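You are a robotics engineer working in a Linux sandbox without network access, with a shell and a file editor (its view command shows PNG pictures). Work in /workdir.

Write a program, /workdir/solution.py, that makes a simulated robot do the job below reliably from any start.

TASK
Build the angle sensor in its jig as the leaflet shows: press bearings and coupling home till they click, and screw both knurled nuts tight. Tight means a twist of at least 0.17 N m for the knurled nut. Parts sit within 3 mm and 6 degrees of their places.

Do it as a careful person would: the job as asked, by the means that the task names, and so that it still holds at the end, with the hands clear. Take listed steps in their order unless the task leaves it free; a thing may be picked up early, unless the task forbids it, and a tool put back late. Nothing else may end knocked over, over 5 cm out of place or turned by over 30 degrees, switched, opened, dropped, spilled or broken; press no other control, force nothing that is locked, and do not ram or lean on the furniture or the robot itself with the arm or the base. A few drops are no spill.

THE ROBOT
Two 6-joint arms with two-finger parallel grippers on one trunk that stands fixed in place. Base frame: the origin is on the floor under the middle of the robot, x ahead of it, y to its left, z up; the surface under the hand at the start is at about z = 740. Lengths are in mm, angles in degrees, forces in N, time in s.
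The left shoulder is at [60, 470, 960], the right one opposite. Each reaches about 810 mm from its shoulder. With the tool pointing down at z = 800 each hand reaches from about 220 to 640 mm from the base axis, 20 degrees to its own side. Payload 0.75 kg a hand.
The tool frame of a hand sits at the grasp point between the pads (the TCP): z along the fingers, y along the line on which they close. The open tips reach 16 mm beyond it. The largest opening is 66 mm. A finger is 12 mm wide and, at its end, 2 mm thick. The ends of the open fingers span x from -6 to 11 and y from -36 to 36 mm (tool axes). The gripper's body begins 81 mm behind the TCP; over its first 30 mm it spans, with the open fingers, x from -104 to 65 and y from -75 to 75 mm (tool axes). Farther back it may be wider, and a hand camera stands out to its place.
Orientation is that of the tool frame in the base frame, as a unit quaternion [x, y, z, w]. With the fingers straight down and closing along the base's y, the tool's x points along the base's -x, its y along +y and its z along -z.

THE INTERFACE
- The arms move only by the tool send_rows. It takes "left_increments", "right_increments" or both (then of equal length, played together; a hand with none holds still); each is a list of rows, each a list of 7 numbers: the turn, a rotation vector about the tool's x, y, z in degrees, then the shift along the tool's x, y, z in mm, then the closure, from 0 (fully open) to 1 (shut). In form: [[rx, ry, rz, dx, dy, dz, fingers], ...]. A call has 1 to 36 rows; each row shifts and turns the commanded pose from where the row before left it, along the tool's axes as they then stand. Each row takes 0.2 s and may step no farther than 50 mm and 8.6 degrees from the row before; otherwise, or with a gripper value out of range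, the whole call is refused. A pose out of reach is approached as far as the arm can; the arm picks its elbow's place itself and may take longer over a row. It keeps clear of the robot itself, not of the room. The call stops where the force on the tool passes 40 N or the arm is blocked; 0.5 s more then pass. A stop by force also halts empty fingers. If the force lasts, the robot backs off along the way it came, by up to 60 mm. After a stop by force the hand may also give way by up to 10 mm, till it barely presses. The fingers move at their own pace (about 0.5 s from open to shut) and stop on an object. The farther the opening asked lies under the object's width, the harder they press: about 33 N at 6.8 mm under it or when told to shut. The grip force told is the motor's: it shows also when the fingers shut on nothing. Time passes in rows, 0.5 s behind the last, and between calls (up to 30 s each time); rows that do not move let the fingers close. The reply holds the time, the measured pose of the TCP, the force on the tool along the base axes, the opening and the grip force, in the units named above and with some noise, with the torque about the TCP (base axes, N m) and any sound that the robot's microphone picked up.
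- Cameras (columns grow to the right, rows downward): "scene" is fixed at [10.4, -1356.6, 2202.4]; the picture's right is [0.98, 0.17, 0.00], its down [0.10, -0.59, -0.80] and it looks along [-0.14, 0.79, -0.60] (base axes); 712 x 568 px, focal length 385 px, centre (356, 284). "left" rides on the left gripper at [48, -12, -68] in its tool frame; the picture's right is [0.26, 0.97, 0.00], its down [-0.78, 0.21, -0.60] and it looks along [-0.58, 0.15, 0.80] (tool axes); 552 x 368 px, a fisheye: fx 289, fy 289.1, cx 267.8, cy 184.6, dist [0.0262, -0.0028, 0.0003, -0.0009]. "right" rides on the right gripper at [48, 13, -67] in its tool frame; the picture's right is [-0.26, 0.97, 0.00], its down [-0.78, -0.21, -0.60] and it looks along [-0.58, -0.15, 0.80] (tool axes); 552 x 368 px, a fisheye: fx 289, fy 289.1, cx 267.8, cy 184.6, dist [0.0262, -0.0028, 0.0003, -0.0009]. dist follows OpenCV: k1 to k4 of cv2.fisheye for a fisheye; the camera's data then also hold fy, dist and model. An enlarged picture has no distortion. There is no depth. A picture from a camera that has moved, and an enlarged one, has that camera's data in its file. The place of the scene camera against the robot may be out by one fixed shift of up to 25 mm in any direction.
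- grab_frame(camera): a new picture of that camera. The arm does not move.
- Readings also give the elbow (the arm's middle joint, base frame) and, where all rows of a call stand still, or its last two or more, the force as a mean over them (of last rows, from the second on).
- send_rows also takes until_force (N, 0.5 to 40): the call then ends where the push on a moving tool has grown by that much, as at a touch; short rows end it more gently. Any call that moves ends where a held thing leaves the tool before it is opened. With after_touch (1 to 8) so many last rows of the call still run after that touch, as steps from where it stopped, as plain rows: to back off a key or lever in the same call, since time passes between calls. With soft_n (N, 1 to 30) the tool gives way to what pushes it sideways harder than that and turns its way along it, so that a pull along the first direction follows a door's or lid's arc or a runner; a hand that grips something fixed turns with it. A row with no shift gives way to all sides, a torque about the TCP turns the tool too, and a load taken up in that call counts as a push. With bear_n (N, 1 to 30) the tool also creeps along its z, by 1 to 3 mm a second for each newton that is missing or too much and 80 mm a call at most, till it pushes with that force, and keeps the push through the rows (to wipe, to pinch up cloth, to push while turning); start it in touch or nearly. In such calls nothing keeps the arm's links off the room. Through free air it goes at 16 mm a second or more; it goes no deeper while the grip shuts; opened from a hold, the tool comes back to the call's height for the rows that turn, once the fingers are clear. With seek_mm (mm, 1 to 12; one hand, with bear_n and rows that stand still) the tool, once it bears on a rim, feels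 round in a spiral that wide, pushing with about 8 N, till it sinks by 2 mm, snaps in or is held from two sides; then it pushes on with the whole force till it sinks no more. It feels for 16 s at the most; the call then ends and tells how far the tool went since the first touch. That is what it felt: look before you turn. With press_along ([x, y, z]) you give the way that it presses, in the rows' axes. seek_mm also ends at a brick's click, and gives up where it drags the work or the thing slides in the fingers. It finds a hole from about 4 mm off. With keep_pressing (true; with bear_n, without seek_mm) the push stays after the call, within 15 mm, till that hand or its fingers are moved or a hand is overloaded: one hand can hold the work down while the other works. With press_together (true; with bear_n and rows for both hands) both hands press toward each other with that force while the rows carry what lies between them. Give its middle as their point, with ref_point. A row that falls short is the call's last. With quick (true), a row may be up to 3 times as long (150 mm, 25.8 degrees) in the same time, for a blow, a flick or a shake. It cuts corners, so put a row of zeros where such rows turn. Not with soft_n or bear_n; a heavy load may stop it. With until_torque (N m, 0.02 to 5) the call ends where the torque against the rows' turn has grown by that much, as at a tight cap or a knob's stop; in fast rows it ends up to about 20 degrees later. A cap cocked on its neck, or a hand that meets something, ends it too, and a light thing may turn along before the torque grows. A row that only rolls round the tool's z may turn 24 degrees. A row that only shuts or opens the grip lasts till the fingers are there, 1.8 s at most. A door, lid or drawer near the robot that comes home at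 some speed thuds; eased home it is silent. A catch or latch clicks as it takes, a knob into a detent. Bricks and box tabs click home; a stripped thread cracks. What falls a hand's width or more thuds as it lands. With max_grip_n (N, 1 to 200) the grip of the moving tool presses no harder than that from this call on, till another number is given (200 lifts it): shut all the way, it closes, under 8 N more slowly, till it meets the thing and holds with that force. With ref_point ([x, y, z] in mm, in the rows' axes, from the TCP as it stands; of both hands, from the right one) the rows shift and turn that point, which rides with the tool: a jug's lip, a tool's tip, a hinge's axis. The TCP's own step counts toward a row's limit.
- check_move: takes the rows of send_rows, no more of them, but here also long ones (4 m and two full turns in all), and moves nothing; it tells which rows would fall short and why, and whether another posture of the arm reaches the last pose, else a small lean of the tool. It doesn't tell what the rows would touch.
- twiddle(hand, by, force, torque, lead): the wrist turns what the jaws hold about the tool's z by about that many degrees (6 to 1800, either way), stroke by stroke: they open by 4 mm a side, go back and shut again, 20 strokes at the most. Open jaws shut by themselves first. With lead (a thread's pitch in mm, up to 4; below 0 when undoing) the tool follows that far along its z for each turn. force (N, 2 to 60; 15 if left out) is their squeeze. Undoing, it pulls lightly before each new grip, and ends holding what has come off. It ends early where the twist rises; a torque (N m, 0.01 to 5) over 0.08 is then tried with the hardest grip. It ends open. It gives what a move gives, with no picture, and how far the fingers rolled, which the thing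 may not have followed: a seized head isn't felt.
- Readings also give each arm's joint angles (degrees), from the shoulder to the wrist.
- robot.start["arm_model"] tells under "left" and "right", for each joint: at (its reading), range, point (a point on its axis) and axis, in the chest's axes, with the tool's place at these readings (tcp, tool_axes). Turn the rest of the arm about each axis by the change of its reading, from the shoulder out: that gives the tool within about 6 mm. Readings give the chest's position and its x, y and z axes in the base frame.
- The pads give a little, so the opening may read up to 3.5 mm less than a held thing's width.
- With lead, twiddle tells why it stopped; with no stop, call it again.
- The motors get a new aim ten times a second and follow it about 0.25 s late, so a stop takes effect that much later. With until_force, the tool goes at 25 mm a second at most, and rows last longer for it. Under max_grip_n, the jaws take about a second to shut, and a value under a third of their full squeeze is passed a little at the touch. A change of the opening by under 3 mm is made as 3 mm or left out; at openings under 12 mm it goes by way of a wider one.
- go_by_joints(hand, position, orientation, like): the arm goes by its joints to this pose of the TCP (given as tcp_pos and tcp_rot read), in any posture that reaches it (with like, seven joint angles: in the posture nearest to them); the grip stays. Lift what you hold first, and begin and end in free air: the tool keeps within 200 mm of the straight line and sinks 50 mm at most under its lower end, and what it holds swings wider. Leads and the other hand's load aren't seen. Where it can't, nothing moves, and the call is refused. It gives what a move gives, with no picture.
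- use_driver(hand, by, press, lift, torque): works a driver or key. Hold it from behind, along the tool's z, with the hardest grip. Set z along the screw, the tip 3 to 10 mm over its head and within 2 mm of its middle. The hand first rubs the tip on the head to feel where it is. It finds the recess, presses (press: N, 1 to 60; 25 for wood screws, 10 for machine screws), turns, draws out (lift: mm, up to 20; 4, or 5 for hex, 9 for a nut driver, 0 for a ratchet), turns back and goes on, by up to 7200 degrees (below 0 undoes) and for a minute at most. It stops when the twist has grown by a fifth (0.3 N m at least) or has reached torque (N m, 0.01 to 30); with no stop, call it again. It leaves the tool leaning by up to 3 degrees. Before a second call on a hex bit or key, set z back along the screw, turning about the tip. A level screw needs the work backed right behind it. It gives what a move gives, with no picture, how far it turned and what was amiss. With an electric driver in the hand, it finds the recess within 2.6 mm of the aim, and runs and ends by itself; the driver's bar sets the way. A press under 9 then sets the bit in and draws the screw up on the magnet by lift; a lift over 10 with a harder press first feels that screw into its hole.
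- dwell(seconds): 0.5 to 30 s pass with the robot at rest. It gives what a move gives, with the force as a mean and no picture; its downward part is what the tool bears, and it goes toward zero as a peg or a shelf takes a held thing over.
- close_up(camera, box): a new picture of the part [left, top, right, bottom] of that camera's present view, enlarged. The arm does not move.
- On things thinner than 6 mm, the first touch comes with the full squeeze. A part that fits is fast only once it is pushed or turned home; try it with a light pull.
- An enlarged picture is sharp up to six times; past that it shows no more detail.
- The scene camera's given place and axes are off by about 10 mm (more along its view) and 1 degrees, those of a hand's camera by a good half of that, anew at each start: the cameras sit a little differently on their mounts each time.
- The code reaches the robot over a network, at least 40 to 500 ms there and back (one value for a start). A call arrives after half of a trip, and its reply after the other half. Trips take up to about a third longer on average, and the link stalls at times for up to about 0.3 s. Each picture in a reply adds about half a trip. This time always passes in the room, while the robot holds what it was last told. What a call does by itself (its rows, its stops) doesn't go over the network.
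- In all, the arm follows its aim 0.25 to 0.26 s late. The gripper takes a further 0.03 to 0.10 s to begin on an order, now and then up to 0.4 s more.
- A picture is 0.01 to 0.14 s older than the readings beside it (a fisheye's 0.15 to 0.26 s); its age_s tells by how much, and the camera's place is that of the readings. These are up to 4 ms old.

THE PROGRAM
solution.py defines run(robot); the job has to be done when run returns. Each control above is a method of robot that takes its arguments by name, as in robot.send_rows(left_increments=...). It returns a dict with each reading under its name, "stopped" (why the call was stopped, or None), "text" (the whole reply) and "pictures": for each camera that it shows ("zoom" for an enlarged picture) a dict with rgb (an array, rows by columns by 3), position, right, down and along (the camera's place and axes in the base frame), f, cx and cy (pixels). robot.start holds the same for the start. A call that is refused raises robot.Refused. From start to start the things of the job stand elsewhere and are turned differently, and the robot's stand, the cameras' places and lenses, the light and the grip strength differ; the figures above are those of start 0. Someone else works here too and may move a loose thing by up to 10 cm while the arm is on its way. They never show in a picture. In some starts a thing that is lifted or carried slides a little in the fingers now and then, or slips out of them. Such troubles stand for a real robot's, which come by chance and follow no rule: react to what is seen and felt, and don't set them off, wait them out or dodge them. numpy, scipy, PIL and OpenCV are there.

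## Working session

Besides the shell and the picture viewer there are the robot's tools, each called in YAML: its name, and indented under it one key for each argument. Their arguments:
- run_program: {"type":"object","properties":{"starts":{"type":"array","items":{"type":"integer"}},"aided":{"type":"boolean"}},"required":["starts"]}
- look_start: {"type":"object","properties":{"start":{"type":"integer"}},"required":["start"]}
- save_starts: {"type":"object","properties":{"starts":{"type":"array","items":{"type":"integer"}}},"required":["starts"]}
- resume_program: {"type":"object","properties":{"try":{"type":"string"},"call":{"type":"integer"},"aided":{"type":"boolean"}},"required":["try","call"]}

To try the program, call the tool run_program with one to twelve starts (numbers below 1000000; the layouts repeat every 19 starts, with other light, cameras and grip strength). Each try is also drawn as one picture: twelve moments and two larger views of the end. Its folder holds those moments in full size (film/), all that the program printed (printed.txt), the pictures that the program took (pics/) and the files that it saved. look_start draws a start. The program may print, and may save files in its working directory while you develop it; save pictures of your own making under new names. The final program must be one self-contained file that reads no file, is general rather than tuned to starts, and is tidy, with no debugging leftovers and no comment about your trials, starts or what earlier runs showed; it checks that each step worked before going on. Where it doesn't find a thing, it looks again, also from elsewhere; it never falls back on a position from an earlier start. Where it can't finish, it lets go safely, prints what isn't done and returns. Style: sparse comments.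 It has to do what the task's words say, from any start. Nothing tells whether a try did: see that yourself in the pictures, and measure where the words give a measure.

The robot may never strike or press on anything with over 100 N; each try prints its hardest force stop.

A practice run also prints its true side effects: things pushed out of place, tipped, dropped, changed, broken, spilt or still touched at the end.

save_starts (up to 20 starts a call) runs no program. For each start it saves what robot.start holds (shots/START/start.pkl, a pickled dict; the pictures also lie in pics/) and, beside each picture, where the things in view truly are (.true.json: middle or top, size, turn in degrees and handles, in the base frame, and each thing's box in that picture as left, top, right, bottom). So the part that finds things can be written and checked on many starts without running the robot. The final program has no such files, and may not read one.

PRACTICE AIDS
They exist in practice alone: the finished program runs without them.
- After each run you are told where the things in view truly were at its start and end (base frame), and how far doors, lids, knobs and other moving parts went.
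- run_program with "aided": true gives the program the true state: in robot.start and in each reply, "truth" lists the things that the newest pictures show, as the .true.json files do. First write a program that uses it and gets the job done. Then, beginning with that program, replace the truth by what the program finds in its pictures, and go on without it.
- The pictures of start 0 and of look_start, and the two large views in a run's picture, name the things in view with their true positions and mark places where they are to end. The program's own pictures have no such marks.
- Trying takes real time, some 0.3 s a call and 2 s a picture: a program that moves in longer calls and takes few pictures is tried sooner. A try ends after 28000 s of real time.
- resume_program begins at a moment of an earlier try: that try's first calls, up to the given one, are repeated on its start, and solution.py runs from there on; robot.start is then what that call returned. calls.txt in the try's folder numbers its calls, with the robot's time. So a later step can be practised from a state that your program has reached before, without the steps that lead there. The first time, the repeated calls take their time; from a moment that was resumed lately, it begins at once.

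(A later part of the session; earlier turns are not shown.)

```bash
cd /workdir && sed -n 1,380p task.py
```

```text
# Width and middle height of where a part is taken, height of the fingertips over its foot, play of the open fingers.
GRIPS = {'bearing': (30, 4.5, 3.5, 14), 'coil': (25.9, 13, 15, 14), 'rotor': (9.7, 38, 50, 14),
         'collar': (18, 5, 3, 14), 'pillar': (16, 21, 29, 14), 'bridge': (38, 8, 8, 7), 'nut': (25.2, 9, 6, 14),
         'coupling': (24, 10, 3, 14)}
TILTS = (30, 35, 40, 45)
TWO_WAY = ('bearing', 'coil', 'collar', 'pillar')
# The angles by which a fallen part can come to rest tipped.
TIPS = {'bearing': [90], 'coil': [90], 'rotor': [32.5, 60, 90, 111], 'collar': [90], 'pillar': [90], 'bridge': [],
        'nut': [90, 180], 'coupling': [90, 180]}
# How the rotor can lean on the coils when it is not in its bearing.
LEANS = [spin(a) @ pose((x, 0, 10)) @ tipped(tip) for a in range(0, 360, 15) for x, tip in ((-4, 17), (-9, 30))]
SHAFT = {'rotor': ((0, 0, 2), [9]), 'collar': ((0, 0, 31), [72])}
TIDY, FALLEN = [2, 2, 0.2, 0.1, 0.1, 2], [3, 3, 2.5, 6, 6, 5]
PATCHES = lattice(np.arange(255, 760, 37.5), np.arange(-525, 526, 37.5), [0])


class Part:
    """A part is 'loose', 'held', 'missing' or 'mounted'; T is its pose on the fixture named by frame."""

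    def __init__(self, kind, tray, at):
        self.kind, self.shape, self.tray, self.frame, self.T = kind, SHAPES[kind], tray, tray, pose(at)
        self.width, self.middle, self.low, self.play = GRIPS[kind]
        self.state, self.doubt, self.colour, self.shades = 'loose', TIDY, None, np.zeros((0, 3))
        self.leads, self.mirages = [], []
        self.points = np.r_[self.shape.edges(np.array([999.0, 0, 0]))[0], np.zeros((1, 3))]
        self.height = self.points[:, 2].max()
        self.reversed = up(self.height) @ tipped(180)

    def resting(self, tip):
        """Its pose on a flat top when tipped by this angle, with its middle over the origin."""
        T = tipped(tip) @ up(-self.height / 2)
        return up(-apply(T, self.points)[:, 2].min()) @ T

    def sits(self, at):
        """Whether it sits on the plate at this place."""
        off, upright = self.T[:3, 3] - at, self.T[2, 2] > np.cos(np.radians(5.5))
        return self.frame == 'plate' and upright and np.hypot(*off[:2]) < 3 and off[2] < 2.2


class Bench:
    """What stands where, as the hands' cameras show it."""

    def __init__(self, robot):
        self.robot = robot
        self.left, self.right = Hand(robot, 'left', 'coil tray'), Hand(robot, 'right', 'kit tray')
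        self.parts = [Part(kind, tray, at) for tray, items in TRAYS.items() for kind, at in items]

    def standing(self, frame, but=None):
        return [p for p in self.parts if p.frame == frame and p.state in ('loose', 'mounted') and p is not but]

    def mounted(self, kind):
        return [p for p in self.parts if p.kind == kind and p.state == 'mounted']

    def things(self, frame, but=None):
        return [(SHAPES[frame], np.eye(4))] + [(p.shape, p.T) for p in self.standing(frame, but)]

    def around(self, hand, but=None):
        """All that stands in a hand's half of the bench, in the base frame."""
        return ([(s, hand.place(frame) @ T) for frame in hand.places for s, T in self.things(frame, but)]
                + [(SHAPES['jig'], hand.place('plate')), (SHAPES['bench and trunk'], up(TABLE_Z))])

    def where(self, hand, part):
        return hand.place(part.frame) @ part.T

    def ground(self, hand, P):
        """Height of what lies under these points."""
        tray, plate = (hand.place(frame)[2, 3] for frame in (hand.tray, 'plate'))
        z = np.full(len(P), tray - TRAY_Z + TABLE_Z)
        tops = [(hand.tray, hand.tray, tray), ('jig', 'plate', plate - PLATE_Z + JIG_Z), ('plate', 'plate', plate)]
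        tops += [('bridge', 'plate', plate + bridge.T[2, 3] + 8) for bridge in self.mounted('bridge')]
        for name, frame, top in tops:
            z[(np.abs(apply(inv(hand.place(frame)), P)[:, :2]) < HALF_SIZE[name]).all(1)] = top
        return z

    def sight(self, hand, view, frame, but=None):
        hiding = [(but.shape, but.T)] if but and but.frame == frame and but.state != 'held' else []
        return hand.sight(view, frame, self.things(frame, but), hiding=hiding)

    def look(self, hand, but=None):
        """Takes a picture of the plate and of what the hand holds."""
        for _ in range(3):
            view = hand.snap()
            if hand.load:
                if hand.gap < 3:
                    raise Trouble('a part has slipped out of the fingers')
                hand.see_load(view)
            if self.sight(hand, view, 'plate', but):
                return view
            hand.loosen('plate', 2, 1)
        raise Trouble('the plate does not look as it should')

    def check_rotor(self, hand, view):
        """Till the bridge holds it, a knock can push the rotor over."""
        for rotor in [] if self.mounted('bridge') else self.mounted('rotor'):
            spread, others = [0.5, 0.5, 0.5, 1.5, 1.5, 1], self.around(hand, rotor)
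            if hand.see(view, rotor.shape, self.where(hand, rotor), spread, others, 5).proof < -3:
                raise Toppled

    def colour(self, hand, view, coil, T):
        """The colour of the flanges of a coil at T, or None if too little of them shows."""
        W, a = hand.world_in(view), np.arange(24) * np.pi / 12
        rings = [np.c_[r * np.cos(a), r * np.sin(a), z + 0 * a] for r, z in ((9, 26), (9, 0), (13, 24), (13, 2))]
        P = apply(W @ T, np.concatenate(rings))
        things = [(s, W @ B) for s, B in self.around(hand, coil) + [(coil.shape, T)]] + hand.blockers()
        P = P[view.inside(view.project(P)) & ~hidden(np.zeros(3), P, things, -0.15)]
        if len(P) < 15:
            return None
        r, g, b = np.median(view.sample(view.project(P)[None])[0], 0)
        print('  colour', r, g, b)  # DEV
        return 'blue' if b > r else 'yellow' if g - b > 0.45 * (r - b) else 'red'

    def shades(self, hand, view, part, T):
        """The colours that show within the outline of a part at T, as two hues and a brightness."""
        W, middle = hand.world_in(view), np.array([0, 0, part.height / 2])
        P = apply(W @ T, middle + 0.8 * (part.points - middle))
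        things = [(s, W @ B) for s, B in self.around(hand, part)] + hand.blockers()
        P = P[view.inside(view.project(P)) & ~hidden(np.zeros(3), P, things, -0.15)]
        rgb = view.sample(view.project(P)[None])[0] if len(P) >= 30 else np.zeros((0, 3))
        return np.log(rgb + 20) @ [[1, 0, 0.08], [-1, 1, 0.08], [0, -1, 0.08]]

    def resembles(self, hand, view, part, T):
        """The share of the colours at T that the part has shown before."""
        shades = self.shades(hand, view, part, T)
        if not len(shades) or part.kind == 'coil' and part.colour not in (None, self.colour(hand, view, part, T)):
            return 0
        if not len(part.shades):
            return 1
        return np.mean(np.percentile(np.linalg.norm(shades[:, None] - part.shades, axis=-1), 6, axis=1) < 0.2)

    def survey(self, hand):
        """Finds the camera's seat, the hand's tray and the plate, and learns the arm's errors."""
        s = hand.sign
        for x, y, heading in (410, 280, -10), (450, 330, 0), (380, 240, -25), (470, 250, -15):
            hand.jump(tool_pose((x, y * s, 1020), heading * s, 0))
            hand.move(tool_pose((x, y * s, 1015), heading * s, 0))
            tray_view = hand.snap()
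            if hand.find_mount(tray_view) > 0.3 and hand.scan(
                    tray_view, hand.tray, self.things(hand.tray), (540, 280 * s, TRAY_Z), (170, 130)):
                break
        else:
            raise Trouble('the %s cannot be found' % hand.tray)
        for x, y, z, heading in (430, 110, 950, -44), (450, 40, 960, -20), (400, 80, 1000, -30):
            hand.move(tool_pose((x, y * s, z), heading * s, 15))
            plate_view = hand.snap()
            if hand.scan(plate_view, 'plate', self.things('plate'), (540, 0, PLATE_Z), (60, 60)):
                break
        else:
            raise Trouble('the stator plate cannot be found')
        for part in self.standing(hand.tray):
            part.shades = self.shades(hand, tray_view, part, self.where(hand, part))
            if part.kind == 'coil':
                part.colour = self.colour(hand, tray_view, part, self.where(hand, part))
        hand.first_views = [tray_view, plate_view]
        for x, y, heading in (-70, 10, -10), (-20, 70, -80):
            hand.move(tool_pose(hand.place('plate')[:3, 3] + (x, y * s, 125), heading * s, 35))
            hand.first_views.append(self.look(hand))

    def candidates(self, hand, view, part, tip):
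        """The likeliest poses in a picture of a part that rests on the bench, tipped by this angle."""
        W, things, rest, found = hand.world_in(view), [(part.shape, np.eye(4))], part.resting(tip), []
        eye, way = inv(W)[:3, 3], W[2, :3]
        focus = eye + way * (TABLE_Z - eye[2]) / way[2]
        yaws = (range(0, 180, 3) if part.kind == 'bridge' else [0] if tip % 180 == 0
                else range(0, 180 if part.kind in TWO_WAY else 360, 10))
        fine = np.arange(-17.5, 18, 2.5)
        taken = [self.where(hand, p)[:2, 3] for frame in hand.places for p in self.standing(frame, part)]
        for patch in PATCHES[np.hypot(*(PATCHES - focus)[:, :2].T) < 220]:
            spots, best = patch + lattice(fine, fine, [0]), []
            for at in taken:
                spots = spots[np.hypot(*(spots[:, :2] - at).T) > 12]
            for yaw in yaws if len(spots) else ():
                ends = apply(spin(yaw), [(0, y, 0) for y in ((-70, 0, 70) if part.kind == 'bridge' else (0,))])
                spots[:, 2] = np.max([self.ground(hand, spots + end) for end in ends], 0)
                middle = spots.mean(0)
                P, across = outline(view, things, W @ yawed(middle, yaw) @ rest, (), 100)
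                if P is None:
                    break
                score = likeness(view, P + ((spots - middle) @ W[:3, :3].T)[:, None], across)
                best.append((score.max(), yawed(spots[score.argmax()], yaw) @ rest))
            found += sorted(best, key=lambda f: -f[0])[:2]
        return [T for _, T in sorted(found, key=lambda f: -f[0])[:12]]

    def was_there(self, hand, part, T):
        """How well the first pictures match a part at T, where none of them stood."""
        stood = [(SHAPES[kind], hand.place(hand.tray) @ pose(at)) for kind, at in TRAYS[hand.tray]]
        return max(hand.see(view, part.shape, T, [1] * 6, stood, 3).share for view in hand.first_views)

    def spot(self, hand, view, part, places):
        """The best match for a missing part in one picture: at one of its own places, or anywhere that is free."""
        others, matches, options, seen = self.around(hand, part), [], [(0, None)], []
        strays = [T for tip in [0] + TIPS[part.kind] for T in self.candidates(hand, view, part, tip)]
        for k, guess in enumerate(places + strays):
            match = hand.see(view, part.shape, guess, FALLEN, others, 5)
            if match.share > 0.25:
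                match = hand.see(view, part.shape, match.T, FALLEN, others, 4)
            nested = k < len(places) and np.hypot(*(match.T - guess)[:2, 3]) < 3.5
            if match.share > 0.3 and (nested or clearance(apply(up(4) @ match.T, part.points), others) > -2):
                matches.append((match, nested))
        for (T, share, _, _), nested in sorted(matches, key=lambda m: -m[0].proof):
            middle = apply(T, (0, 0, part.height / 2))
            if all(np.linalg.norm(middle - p) > 15 for p in seen):
                seen.append(middle)
                like, old = self.resembles(hand, view, part, T), self.was_there(hand, part, T)
                print('  option share %.2f like %.2f old %.2f' % (share, like, old), nested, middle, T[:3, 2])  # DEV
                if like > 0.1 and sum(np.linalg.norm(T[:3, 3] - p) < 8 for p in part.mirages) < 2:
                    options.append((share + 0.05 * nested + 0.1 * (like - 1) - max(0, old - 0.2), T))
        return max(options, key=lambda o: o[0])

    def examine(self, hand, view, part):
        """Refines a part's pose. One that has fallen may lie well off it, or the other way round."""
        guesses, others = [self.where(hand, part)], self.around(hand, part)
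        if part.doubt == FALLEN:
            guesses += [guesses[0] @ part.reversed] * (part.kind not in TWO_WAY)
            guesses = [pose(shift) @ T for T in guesses for shift in lattice((-4, 0, 4), (-4, 0, 4), (-3, 0, 3))]
        return max((hand.see(view, part.shape, T, part.doubt, others) for T in guesses), key=lambda m: m.proof)

    def peer(self, hand, near):
        """Takes a picture of the bench round a point."""
        shoulder, near = hand.chain.points[1], np.clip(near, PATCHES.min(0), PATCHES.max(0))
        way = np.array([near[0], hand.sign * max(hand.sign * near[1], -80)]) - shoulder[:2]
        far = np.clip(np.linalg.norm(way), 360, 800)
        tilt = max(0, (far - 580) / 8)
        at = shoulder[:2] + way / np.linalg.norm(way) * (far - 45 - 4.5 * tilt)
        hand.closure = 0.0
        hand.travel(tool_pose((*at, 895), heading_of(way), tilt), SAFE_Z)
        return hand.snap()

    def find(self, hand, part, seats):
        """Searches for a missing part from one place after another; a faint match is looked at again."""
        last = self.where(hand, part)[:3, 3]
        part.leads = [last] + [p for p in part.leads if np.hypot(*(p - last)[:2]) > 50]
        rings = [apply(spin(a), (r, 0, 0)) for r, step in ((0, 360), (90, 90), (190, 45)) for a in range(0, 360, step)]
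        for near in [lead + shift for shift in rings for lead in part.leads]:
            faint = None
            for _ in range(2):
                view = self.peer(hand, near)
                if not any([self.sight(hand, view, frame, part) for frame in hand.places]):
                    hand.scan(view, hand.tray, self.things(hand.tray), hand.place(hand.tray)[:3, 3], (120, 120))
                places = [self.where(hand, part)] + [hand.place('plate') @ seat for seat in seats]
                score, T = self.spot(hand, view, part, places)
                print('found', part.kind, score, T is not None and (T[:3, 3], T[:3, 2]), hand.robot.base + len(hand.robot.log) - 1)  # DEV
                if score > 0.53 or score > 0.38 and faint is not None and np.linalg.norm(T[:3, 3] - faint) < 8:
                    part.frame = min(hand.places, key=lambda name: np.linalg.norm(hand.place(name)[:3, 3] - T[:3, 3]))
                    part.T, part.state, part.doubt = inv(hand.place(part.frame)) @ T, 'loose', FALLEN
                    return
                if score < 0.3:
                    break
                faint = T[:3, 3]
                near = faint + (25, 25 * hand.sign, 0) * np.sign(faint - near)
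        raise Lost('the %s cannot be found' % part.kind)


class Job(Bench):
    def __init__(self, robot):
        super().__init__(robot)
        self.busy = None

    def aside(self, hand):
        return tool_pose((400, 290 * hand.sign, 960), -15 * hand.sign, 15)

    def park(self, hand):
        hand.travel(self.aside(hand), SAFE_Z + 15)

    def begin(self):
        for hand in self.left, self.right:
            hand.jump(self.aside(hand))
        for hand in self.right, self.left:
            self.persist(self.use(hand), self.survey)

    def use(self, hand):
        """Clears the middle of the bench for this hand."""
        if self.busy not in (None, hand):
            self.persist(self.busy, self.park)
        self.busy = hand
        return hand

    def plan(self, hand, part, at, rise):
        """The grasp that leaves most room both where a part is and at its seat, after its merit."""
        things, options, here = self.around(hand, part), [], self.where(hand, part)
        upright = here[2, 2] > 0.95
        allowed = np.ones((len(HEADINGS),) * 2, bool)
        if part.kind == 'bridge':
            allowed = ((HEADINGS[:, None] - HEADINGS) % 180 == 0) & (np.abs(np.sin(np.radians(HEADINGS))) < 0.8)
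        flips = [np.eye(4)] + [part.reversed] * (part.kind in TWO_WAY and not upright)
        for tilt in TILTS if upright else TILTS + (50,):
            grasp = grasp_pose(0, tilt, part.low, 1 if upright else 4)
            give = merits(hand, hand.place('plate') @ pose(at), grasp, part.width + 5, things, rise)
            for flip in flips:
                take = merits(hand, here @ flip, grasp, part.width + part.play, things)[:, None]
                least = np.minimum(take, give)
                score = np.where(allowed, least + 0.2 * (take + give) * (least > 0), -99).max(1)
                options.append((score.max(), flip, spin(HEADINGS[score.argmax()]) @ grasp))
        score, flip, grasp = max(options, key=lambda o: o[0])
        part.T = part.T @ flip
        print('plan', part.kind, '%.2f' % score, self.where(hand, part)[:3, 3], (self.where(hand, part) @ grasp)[:3, 2])  # DEV
        return score, grasp

    def rests(self, hand, part):
        """Poses in which to put a part down on a free patch: upright, or else lying with its foot away from the arm."""
        things, reach = self.around(hand, part), np.hypot(*part.points[:, :2].T).max() + part.height / 2
        spots = apply(hand.place(hand.tray), lattice(np.arange(-240, 241, 15), np.arange(-180, 181, 15), [0]))
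        spots[:, 2] = self.ground(hand, spots)
        ring = np.array([apply(spin(a), (reach, 0, 0)) for a in range(0, 360, 20)])
        for spot in spots[np.argsort(np.linalg.norm(spots - (440, 280 * hand.sign, 0), axis=1))]:
            if np.ptp(self.ground(hand, spot + ring)) == 0 and clearance(spot + np.r_[ring, ring / 2], things) > 25:
                home = heading_of(hand.chain.points[1] - spot)
                turns = [] if part.kind == 'bridge' else sorted(range(-150, 181, 30), key=abs)
                return [pose(spot)] + [yawed(spot, home + turn) @ part.resting(90) for turn in turns]
        raise Lost('there is no room to put down the %s' % part.kind)

    def best_rest(self, hand, part, rests, grasp):
        """The rank and the pose of the first of these rests that a grasp allows."""
        for rank, rest in enumerate(rests):
            scores = merits(hand, rest, grasp, part.width + part.play, self.around(hand, part), headings=HEADINGS[::2])
            if scores.max() > 1:
                return rank, rest @ spin(HEADINGS[::2][scores.argmax()])
        return len(rests), None

    def turn_over(self, hand, part, colour):
        """Brings a part that lies awkwardly into a handier pose."""
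        rests, options = self.rests(hand, part), []
        for tilt in range(-180, 180, 10):
            grasp = loose_grasp(tilt, part.middle)
            take = merits(hand, self.where(hand, part), grasp, part.width + part.play, self.around(hand, part))
            if take.max() > -1:
                rank, _ = self.best_rest(hand, part, rests, grasp)
                options.append((rank - min(take.max(), 3), rank, spin(HEADINGS[take.argmax()]) @ grasp))
        _, rank, grasp = min(options + [(99, len(rests), None)], key=lambda o: o[0])
        print('turn over', rank, grasp is not None and (self.where(hand, part) @ grasp)[:3, [0, 2]].T)  # DEV
        if rank == len(rests):
            raise Lost('there is no way to take the %s' % part.kind)
        self.pick(hand, part, grasp, colour)
        self.put_down(hand, part)

    def pick(self, hand, part, grasp, colour):
        """Takes a part and lifts it."""
        hand.closure = hand.closure_for(part.width + part.play)
        hand.travel(up(45) @ self.where(hand, part) @ grasp, SAFE_Z)
        for height in (14, 0):
            view = hand.snap()
            self.sight(hand, view, part.frame, part)
            planned, (T, share, _, _) = self.where(hand, part), self.examine(hand, view, part)
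            print('  examine %.2f' % share, untwist(inv(planned) @ T))  # DEV
            if share < 0.34:
                part.state, part.mirages = 'missing', part.mirages + [planned[:3, 3]]
                raise Trouble('the %s is not where it was' % part.kind)
            part.T = inv(hand.place(part.frame)) @ T
            if np.linalg.norm(untwist(inv(planned) @ T)[3:]) > 12:
                raise Trouble('the %s lies otherwise than it seemed' % part.kind)
            if part.kind == 'coil':
                part.colour = self.colour(hand, view, part, T) or colour
                if part.colour != colour:
                    raise Trouble('this coil is %s' % part.colour)
            part.shades = np.r_[part.shades, self.shades(hand, view, part, T)]
            hand.move(up(height) @ T @ grasp, 7 + height)
        hand.settle(T @ grasp, 1.3, 1.0, CORNER)
        show(hand, 'down', T @ grasp)  # DEV
        hand.grip(-9)
        show(hand, 'shut', T @ grasp)  # DEV
        if abs(hand.gap - part.width + 1.8) > 2.5:
            hand.grip(part.width + part.play)
            part.state = 'missing'
            raise Trouble('the fingers missed the %s' % part.kind)
        held = inv(hand.tool) @ T
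        held[1, 3] -= apply(held, (0, 0, part.middle))[1]
        hand.load, part.state, part.leads, part.mirages = (part.shape, held), 'held', [], []
        hand.move(up(15) @ hand.tool, 5, learn=0)
        hand.see_load(hand.snap())

    def over(self, hand, seat, z):
        """The tool's pose that holds the load upright over its seat, with its foot at height z."""
        return hand.place('plate') @ up(z - seat[2, 3]) @ seat @ inv(hand.load[1])

    def foot(self, hand):
        return (inv(hand.place('plate')) @ hand.tool @ hand.load[1])[:3, 3]

    def transport(self, hand, part, goal):
        """Takes the load to this pose, over all that stands on the bench."""
        T = goal @ inv(hand.load[1])
        hang = max(U[2, 3] - apply(U @ hand.load[1], part.points)[:, 2].min() for U in (T, hand.tool))
```

```bash
cd /workdir && sed -n 381,746p task.py; cat main.py
```

```text
        hand.travel(T, max(SAFE_Z, 848 + hang))

    def put_down(self, hand, part):
        """Sets the load down on a free patch of the tray or the bench."""
        rests = self.rests(hand, part)
        _, goal = self.best_rest(hand, part, rests, inv(hand.load[1]))
        if goal is None:
            T = tool_pose(rests[0][:3, 3], -15 * hand.sign, 15)
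            points = np.r_[apply(hand.load[1], part.points), hand_points(part.width)]
            goal = up(T[2, 3] + 2 - apply(T, points)[:, 2].min()) @ T @ hand.load[1]
        self.transport(hand, part, up(12) @ goal)
        view = hand.snap()
        hand.see_load(view)
        self.sight(hand, view, hand.tray)
        for depth in (0.5, 1.5, 3):
            hand.move(up(-depth) @ goal @ inv(hand.load[1]), 4, learn=0)
            if (hand.tool @ hand.load[1])[2, 3] < goal[2, 3] + 0.7:
                break
        part.frame, part.T = hand.tray, inv(hand.place(hand.tray)) @ hand.tool @ hand.load[1]
        hand.grip(part.width + part.play)
        hand.load, part.state, part.doubt = None, 'loose', FALLEN
        hand.move(up(30) @ hand.tool, 8, learn=0)

    def carry(self, hand, part, at, top):
        """Brings the load over its seat, turned as suits the way it sits in the fingers. Gives the seat."""
        headings = np.array([0, 180]) if part.kind == 'bridge' else HEADINGS
        for _ in range(3):
            scores = merits(hand, hand.place('plate') @ pose(at) @ up(1.2), inv(hand.load[1]), part.width + 5,
                            self.around(hand), top - at[2] + 20, headings)
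            print('  seat merit %.2f' % scores.max())  # DEV
            if scores.max() < -0.7:
                break
            seat = yawed(at, headings[scores.argmax()])
            self.transport(hand, part, hand.place('plate') @ up(top + 20 - at[2]) @ seat)
            self.look(hand)
            if self.has_room(hand, part, seat):
                return seat
        self.put_down(hand, part)
        raise Trouble('the %s has to be taken anew' % part.kind)

    def has_room(self, hand, part, seat):
        seated = self.over(hand, seat, seat[2, 3] + 1.2)
        return merit(hand, seated, hand_points(part.width + 5), self.around(hand), 0) > -1.2

    def lower(self, hand, seat, z, enough):
        """Lowers the load toward height z, a little harder each time, till it is no higher than enough."""
        extra, back = 0, (hand.chain.points[1] - hand.tool[:3, 3]) * [1, 1, 0]
        for _ in range(4):
            hand.move(pose(0.35 * extra * back / np.linalg.norm(back)) @ self.over(hand, seat, z - extra), 4, learn=0)
            foot = self.foot(hand)
            print('  lower to %.1f extra %.1f' % (z, extra), foot - [*seat[:2, 3], 0], 'F', hand.force)  # DEV
            if np.hypot(*(foot - seat[:3, 3])[:2]) > 4.5:
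                break
            if foot[2] < enough:
                return True
            if foot[2] - z + extra > 7.5:
                break
            extra += min(foot[2] - z, 2)
        return False

    def is_upright(self, hand):
        """A short load turns in the fingers, unfelt, if it lands on the end of its guide."""
        self.look(hand)
        print('  upright', (hand.tool @ hand.load[1])[:3, 2], self.foot(hand))  # DEV
        return (hand.tool @ hand.load[1])[2, 2] > np.cos(np.radians(8))

    def enter(self, hand, part, seat, mouth):
        """Brings the load past a height at which it has to slip onto or into something."""
        for _ in range(6):
            hand.move(self.over(hand, seat, mouth + 5), 10)
            self.check_rotor(hand, self.look(hand))
            if not self.has_room(hand, part, seat):
                raise Trouble('the %s has slid in the fingers' % part.kind)
            hand.settle(self.over(hand, seat, mouth + 5), 0.5, 2, hand.load[1][:3, 3])
            print('  hover', self.foot(hand) - [*seat[:2, 3], 0], hand.reply['clock'])  # DEV
            inside = max(mouth - 4, seat[2, 3])
            if self.lower(hand, seat, inside, inside + 1.5) and (part.kind != 'collar' or self.is_upright(hand)):
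                return
            hand.loosen('plate', 0.3, 0.2)
        raise Trouble('the %s would not go in' % part.kind)

    def sink(self, hand, seat):
        """Lowers the load along its guide in short stages, so that it is not wedged hard if it sticks."""
        z = seat[2, 3]
        while self.foot(hand)[2] > z + 1.2:
            stage = max(self.foot(hand)[2] - 8, z)
            if not self.lower(hand, seat, stage, stage + (1.2 if stage == z else 4)):
                return False
        return True

    def push(self, hand, goal, point):
        """Pushes straight down with a point of the tool, harder and harder, till something clicks."""
        for force in (6, 12, 18, 23, 27, 31, 35, 39):
            if hand.clicked or np.linalg.norm(hand.force) > 35:
                break
            last, aim = hand.aim, hand.bearing_down(hand.joints_for(goal()), force, point)
            hand.send([last + (aim - last) * t for t in (0.5, 1, 1, 1)])
            show(hand, 'push %d' % force, goal()); print('    ', truth(hand, 'coupl'), truth(hand, 'rotor'))  # DEV

    def insert(self, hand, part, seat, mouths):
        """Takes the load down to its seat. One that keeps sticking deep on its guide is never pulled off it."""
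        for mouth in mouths:
            self.enter(hand, part, seat, mouth)
        for stalls in range(5):
            if part.kind == 'coupling':
                self.push(hand, lambda: self.over(hand, seat, self.foot(hand)[2] - 0.5), hand.load[1][:3, 3])
                if hand.clicked:
                    return
            elif self.sink(hand, seat):
                return
            hand.move(self.over(hand, seat, self.foot(hand)[2]), 4, learn=0)
            hand.loosen('plate', 0.3, 0.2)
            self.look(hand)
            foot = self.foot(hand)
            print('  stall', foot - [*seat[:2, 3], 0], untwist(inv(self.over(hand, seat, foot[2])) @ hand.tool)[3:])  # DEV
            if foot[2] > mouths[0] - 4.5 or np.hypot(*(foot - seat[:3, 3])[:2]) > 5:
                self.enter(hand, part, seat, mouths[0])
            elif stalls >= 2:
                return
        raise Trouble('the %s would not go home' % part.kind)

    def release(self, hand, part, seat, top):
        """Lets go of the load on its seat and sees that it sits there."""
        clear = up(np.clip(top - seat[2, 3], 20, 35)) @ self.over(hand, seat, seat[2, 3])
        hand.grip(part.width + 5)
        hand.load, part.state, part.frame, part.T = None, 'missing', 'plate', seat
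        for each in self.left, self.right:
            each.loosen('plate', 0.5, 0.3)
        hand.move(clear, 6, learn=0)
        self.inspect(hand, part, seat, top)

    def inspect(self, hand, part, seat, top):
        view, others = self.look(hand, part), self.around(hand, part)
        fits = [hand.see(view, part.shape, hand.place('plate') @ up(h) @ seat, [1, 1, 1.5, 3, 3, 2], others, 6)
                for h in np.arange(0, top - seat[2, 3] + 3, 4)]
        T, share, _, _ = max([fits[0]._replace(share=fits[0].share + 0.08)] + fits[1:], key=lambda f: f.share)
        print('INSPECT', part.kind, '%.2f' % share, untwist(inv(hand.place('plate') @ seat) @ T), [(t['centre'], t['tilt']) for t in hand.reply.get('truth', []) if part.kind in t['name'] and np.hypot(*(np.array(t['centre'][:2]) - (540, 0) - seat[:2, 3])) < 10])  # DEV
        if share < 0.3:
            raise Trouble('the %s is not on its seat' % part.kind)
        part.state, part.T, part.doubt = 'loose', inv(hand.place('plate')) @ T, FALLEN

    def recover(self, hand, trouble):
        print('Once more, since', trouble)
        for part in self.parts:
            if part.state == 'held' and (hand.clicked or abs(hand.gap - part.width) > 8):
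                hand.load, part.state, part.leads = None, 'missing', [hand.tool[:3, 3]]
        if hand.aim is None:
            if 'left the tool' not in str(trouble):
                hand.shunned.append(hand.tool)
            if not hand.load:
                hand.closure = hand.closure_for(hand.gap + 6)
            hand.regain()
        tell(self, hand)  # DEV

    def persist(self, hand, action, *args):
        """Repeats an action, from wherever things stand, till it works."""
        hand.shunned = []
        for _ in range(12):
            try:
                return action(hand, *args)
            except Trouble as trouble:
                self.recover(hand, trouble)
        raise Lost('it went wrong too often')

    def attempt(self, hand, kind, at, mouths, colour):
        parts = [p for p in self.parts if p.kind == kind and p.state != 'mounted']
        parts = [p for p in parts if p.colour == colour] or [p for p in parts if p.colour is None] or parts
        for part in parts:
            if part.state == 'missing':
                seats = [pose((*at[:2], z)) for z in np.arange(at[2], mouths[0] + 2, 5)]
                self.find(hand, part, seats + LEANS * (kind == 'rotor'))
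            if part.state == 'loose' and part.sits(at):
                return part
        part = next((p for p in parts if p.state == 'held'), None)
        if not part:
            parts = [p for p in parts if p.doubt == FALLEN] or parts
            plans = [(*self.plan(hand, p, at, mouths[0] - at[2] + 20), p) for p in parts]
            score, grasp, part = max(plans, key=lambda o: o[0])
            hand.clicked = False
            if score < -0.5:
                self.turn_over(hand, part, colour)
                raise Trouble('the %s lay awkwardly' % kind)
            self.pick(hand, part, grasp, colour)
        seat = self.carry(hand, part, at, mouths[0])
        self.insert(hand, part, seat, mouths)
        self.release(hand, part, seat, mouths[0])
        if not part.sits(at):
            raise (Lost if hand.clicked else Trouble)('the %s does not sit right' % kind)
        return part

    def mount(self, kind, at, mouths, colour=None):
        """Puts a part on the plate; mouths are the heights at which it has to find its way."""
        print('== MOUNT', kind, colour, self.busy.reply['clock'], self.robot.base + len(self.robot.log) - 1)  # DEV
        hand = self.use(self.left if kind in dict(TRAYS[self.left.tray]) else self.right)
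        for _ in range(3):
            try:
                part = self.persist(hand, self.attempt, kind, at, mouths, colour)
            except Toppled:
                self.reseat_rotor(hand)
                continue
            part.state, part.T = 'mounted', pose(at)
            return hand, part
        raise Lost('the rotor keeps falling over')

    def reseat_rotor(self, hand):
        print('Once more, since the rotor is out of its bearing')
        self.persist(hand, self.unload)
        stack = [part for kind in SHAFT for part in self.mounted(kind)]
        for part in stack:
            part.state = 'missing'
        for part in stack:
            self.mount(part.kind, *SHAFT[part.kind])

    def press(self, hand, part, gap):
        """Presses a bearing with both fingertips till it clicks."""
        face, things = pose(part.T[:3, 3] + (0, 0, part.height)), self.around(hand)
        _, tilt, heading = max((m, t, h) for t in TILTS for h, m in zip(
            HEADINGS, merits(hand, hand.place('plate') @ face, grasp_pose(0, t, 2.5), gap, things, 20)))
        print('press', _, tilt, heading)  # DEV

        def tips(height):
            return hand.place('plate') @ face @ grasp_pose(heading, tilt, height)

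        hand.grip(gap)
        hand.move(tips(22))
        hand.move(tips(5), 8)
        self.look(hand)
        hand.settle(tips(5), 0.7, 2, CORNER)
        hand.move(tips(-1), 3, learn=0)
        show(hand, 'touch', tips(0))  # DEV
        self.push(hand, lambda: tips(-0.5), CORNER)
        hand.move(tips(15), 5, learn=0)
        hand.loosen('plate', 0.5, 0.3)
        if not hand.clicked:
            raise Trouble('the bearing has not clicked')

    def fit_bearing(self, home, mouths, gap):
        hand, part = self.mount('bearing', (0, 0, home + 1), mouths)
        if not hand.clicked:
            self.persist(hand, self.press, part, gap)
        part.T[2, 3] = home

    def fit_nut(self, stud):
        for _ in range(4):
            _, nut = self.mount('nut', (*stud, 55.6), [59.3])
            hand = self.use(self.left if stud[1] > 0 else self.right)
            keep(self.robot, self, 'nut%d' % (stud[1] > 0))  # DEV
            try:
                return self.persist(hand, self.screw, nut, 50)
            except Gone:
                hand.grip(nut.width + 9)
                nut.state = 'missing'
        raise Lost('a nut keeps coming off its stud')

    def arc(self, hand, nut, seat):
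        """The tilt and the headings, clockwise, of the longest stroke round a nut."""
        place, options = hand.place('plate') @ pose((*nut.T[:2, 3], seat)), []
        for tilt in TILTS:
            free = merits(hand, place, grasp_pose(0, tilt, nut.low), nut.width + 9, self.around(hand, nut), 30) > 1.5
            for run in np.split(HEADINGS, np.flatnonzero(~free)):
                options.append((min(len(run[1:]), 25), -abs(tilt - 34), tilt, run[1:]))
        _, _, tilt, run = max(options, key=lambda o: o[:2])
        if len(run) < 7:
            raise Lost('no room to turn a nut')
        print('arc', tilt, run)  # DEV
        return tilt, run.mean() + np.linspace(0.5, -0.5, 16) * min(np.ptp(run), 120)

    def screw(self, hand, nut, seat):
        """Turns a nut down its stud, stroke by stroke, till the twist shows that it is tight."""
        tilt, arc = self.arc(hand, nut, seat)
        shut, wide, short = 1.0, hand.closure_for(nut.width + 9), arc.mean() + np.linspace(8, -8, 5)

        def fingers_at(heading, lift=0):
            return hand.place('plate') @ pose(nut.T[:3, 3] + (0, 0, lift)) @ grasp_pose(heading, tilt, nut.low)

        def sweep(headings, closure, lift, learn):
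            path = [hand.q] * (1 + (closure != hand.closure))
            for heading in headings:
                path.append(hand.joints_for(fingers_at(heading, lift), path[-1]))
            hand.follow(path[1:], learn, [closure] * (len(path) - 1))

        def turn(headings, closure):
            """Gives the twist at the end. It bears down, the harder while the thread has yet to catch."""
            sag = apply(hand.tool, CORNER)[2] - apply(fingers_at(0), CORNER)[2]
            sweep(headings, closure, np.clip(sag, -3, 0) - (2.5 if nut.T[2, 3] > seat + 4.8 else 1), 0)
            if hand.gap < nut.width - 8:
                raise Gone
            return hand.torque[2]

        def measure():
            view = self.look(hand)
            match = hand.see(view, nut.shape, self.where(hand, nut), [0.4, 0.4, 1.5, 1, 1, 1], self.around(hand, nut))
            print('  nut z %.2f share %.2f' % (nut.T[2, 3], match.share), (inv(hand.place('plate')) @ match.T)[2, 3])  # DEV
            if match.share > 0.35:
                nut.T[2, 3] = (inv(hand.place('plate')) @ match.T)[2, 3]
            elif nut.T[2, 3] > seat + 4:
                raise Gone

        def go_back(start, end):
            sweep(np.linspace(start, end, 2 + int(abs(end - start) / 8))[1:], wide, 0, 0.3)
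            hand.loosen('plate', 0.3, 0.2)

        def probe(start, closure):
            go_back(start, short[0])
            measure()
            hand.settle(fingers_at(short[0]), 1, 1.5, CORNER)
            twist = turn(short[1:], closure)
            hand.grip(nut.width + 9)
            return twist

        hand.closure = wide
        hand.travel(fingers_at(arc[0], 25), SAFE_Z)
        measure()
        hand.move(fingers_at(arc[0]), 7)
        hand.settle(fingers_at(arc[0]), 1, 1.5, CORNER)
        proofs = 0
        for stroke in range(60):
            if stroke % 3 == 0 or not 0.9 < nut.T[2, 3] - seat < 4.8:
                measure()
            for leg in np.split(arc[1:], 5 if nut.T[2, 3] < seat + 0.8 else 1):
                twist = turn(leg, shut)
                print('  leg', stroke, '%.0f z %.2f' % (leg[-1], nut.T[2, 3]), hand.torque, hand.gap)  # DEV
                if twist > 0.2:
                    break
            else:
                nut.T[2, 3] = max(nut.T[2, 3] - np.ptp(arc) / 360, seat)
                go_back(arc[-1], arc[0])
                continue
            hand.grip(nut.width + 9)
            idle, *firm = probe(leg[-1], wide), probe(short[-1], shut), probe(short[-1], shut)
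            print('  TWIST', twist, idle, firm, nut.T[2, 3])  # DEV
            proofs += sum(reading - idle > 0.24 for reading in (twist, *firm))
            if proofs >= (2 if nut.T[2, 3] < seat + 0.8 else 7):
                hand.move(fingers_at(short[-1], 25), 6, learn=0)
                if nut.T[2, 3] > seat + 1.5:
                    raise Lost('a nut binds above its seat')
                nut.T[2, 3] = seat
                return
            go_back(short[-1], arc[0])
        raise Lost('a nut would not get tight')

    def unload(self, hand):
        for part in self.parts:
            if part.state == 'held':
                self.put_down(hand, part)

    def withdraw(self, hand):
        """Puts down what the hand still holds and takes the hand away."""
        if hand.aim is None:
            hand.regain()
        self.unload(hand)
        hand.grip(max(hand.gap, 40))
        self.park(hand)

    def steps(self):
        coils = [(5, 'red'), (0, 'yellow'), (4, 'blue'), (1, 'blue'), (3, 'yellow'), (2, 'red')]
        return [
            ('first bearing', self.fit_bearing, 0, [4], 20),
            *[(colour + ' coil', self.mount, 'coil', (*POLES[k], 0), [30], colour) for k, colour in coils],
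            *[(kind, self.mount, kind, *seat) for kind, seat in SHAFT.items()],
            *[('pillar', self.mount, 'pillar', (*stud, 0), [59.3]) for stud in STUDS],
            ('bridge', self.mount, 'bridge', (0, 0, 42), [72, 59.3]),
            ('second bearing', self.fit_bearing, 50, [72, 54], 22),
            *[('nut', self.fit_nut, stud) for stud in STUDS],
            ('coupling', self.mount, 'coupling', (0, 0, 62), [72]),
        ]
def run(robot):
    job = Job(robot)
    steps = job.steps()
    try:
        job.begin()
        while steps:
            _, action, *args = steps[0]
            action(*args)
            del steps[0]
    except (Lost, robot.Refused) as reason:
        print('Giving up, since', reason)
    try:
        if job.busy:
            job.persist(job.busy, job.withdraw)
    except (Lost, robot.Refused) as reason:
        print('The hand is not clear, since', reason)
    print('Not done: ' + ', '.join(step[0] for step in steps) if steps else 'The angle sensor is built.')
```

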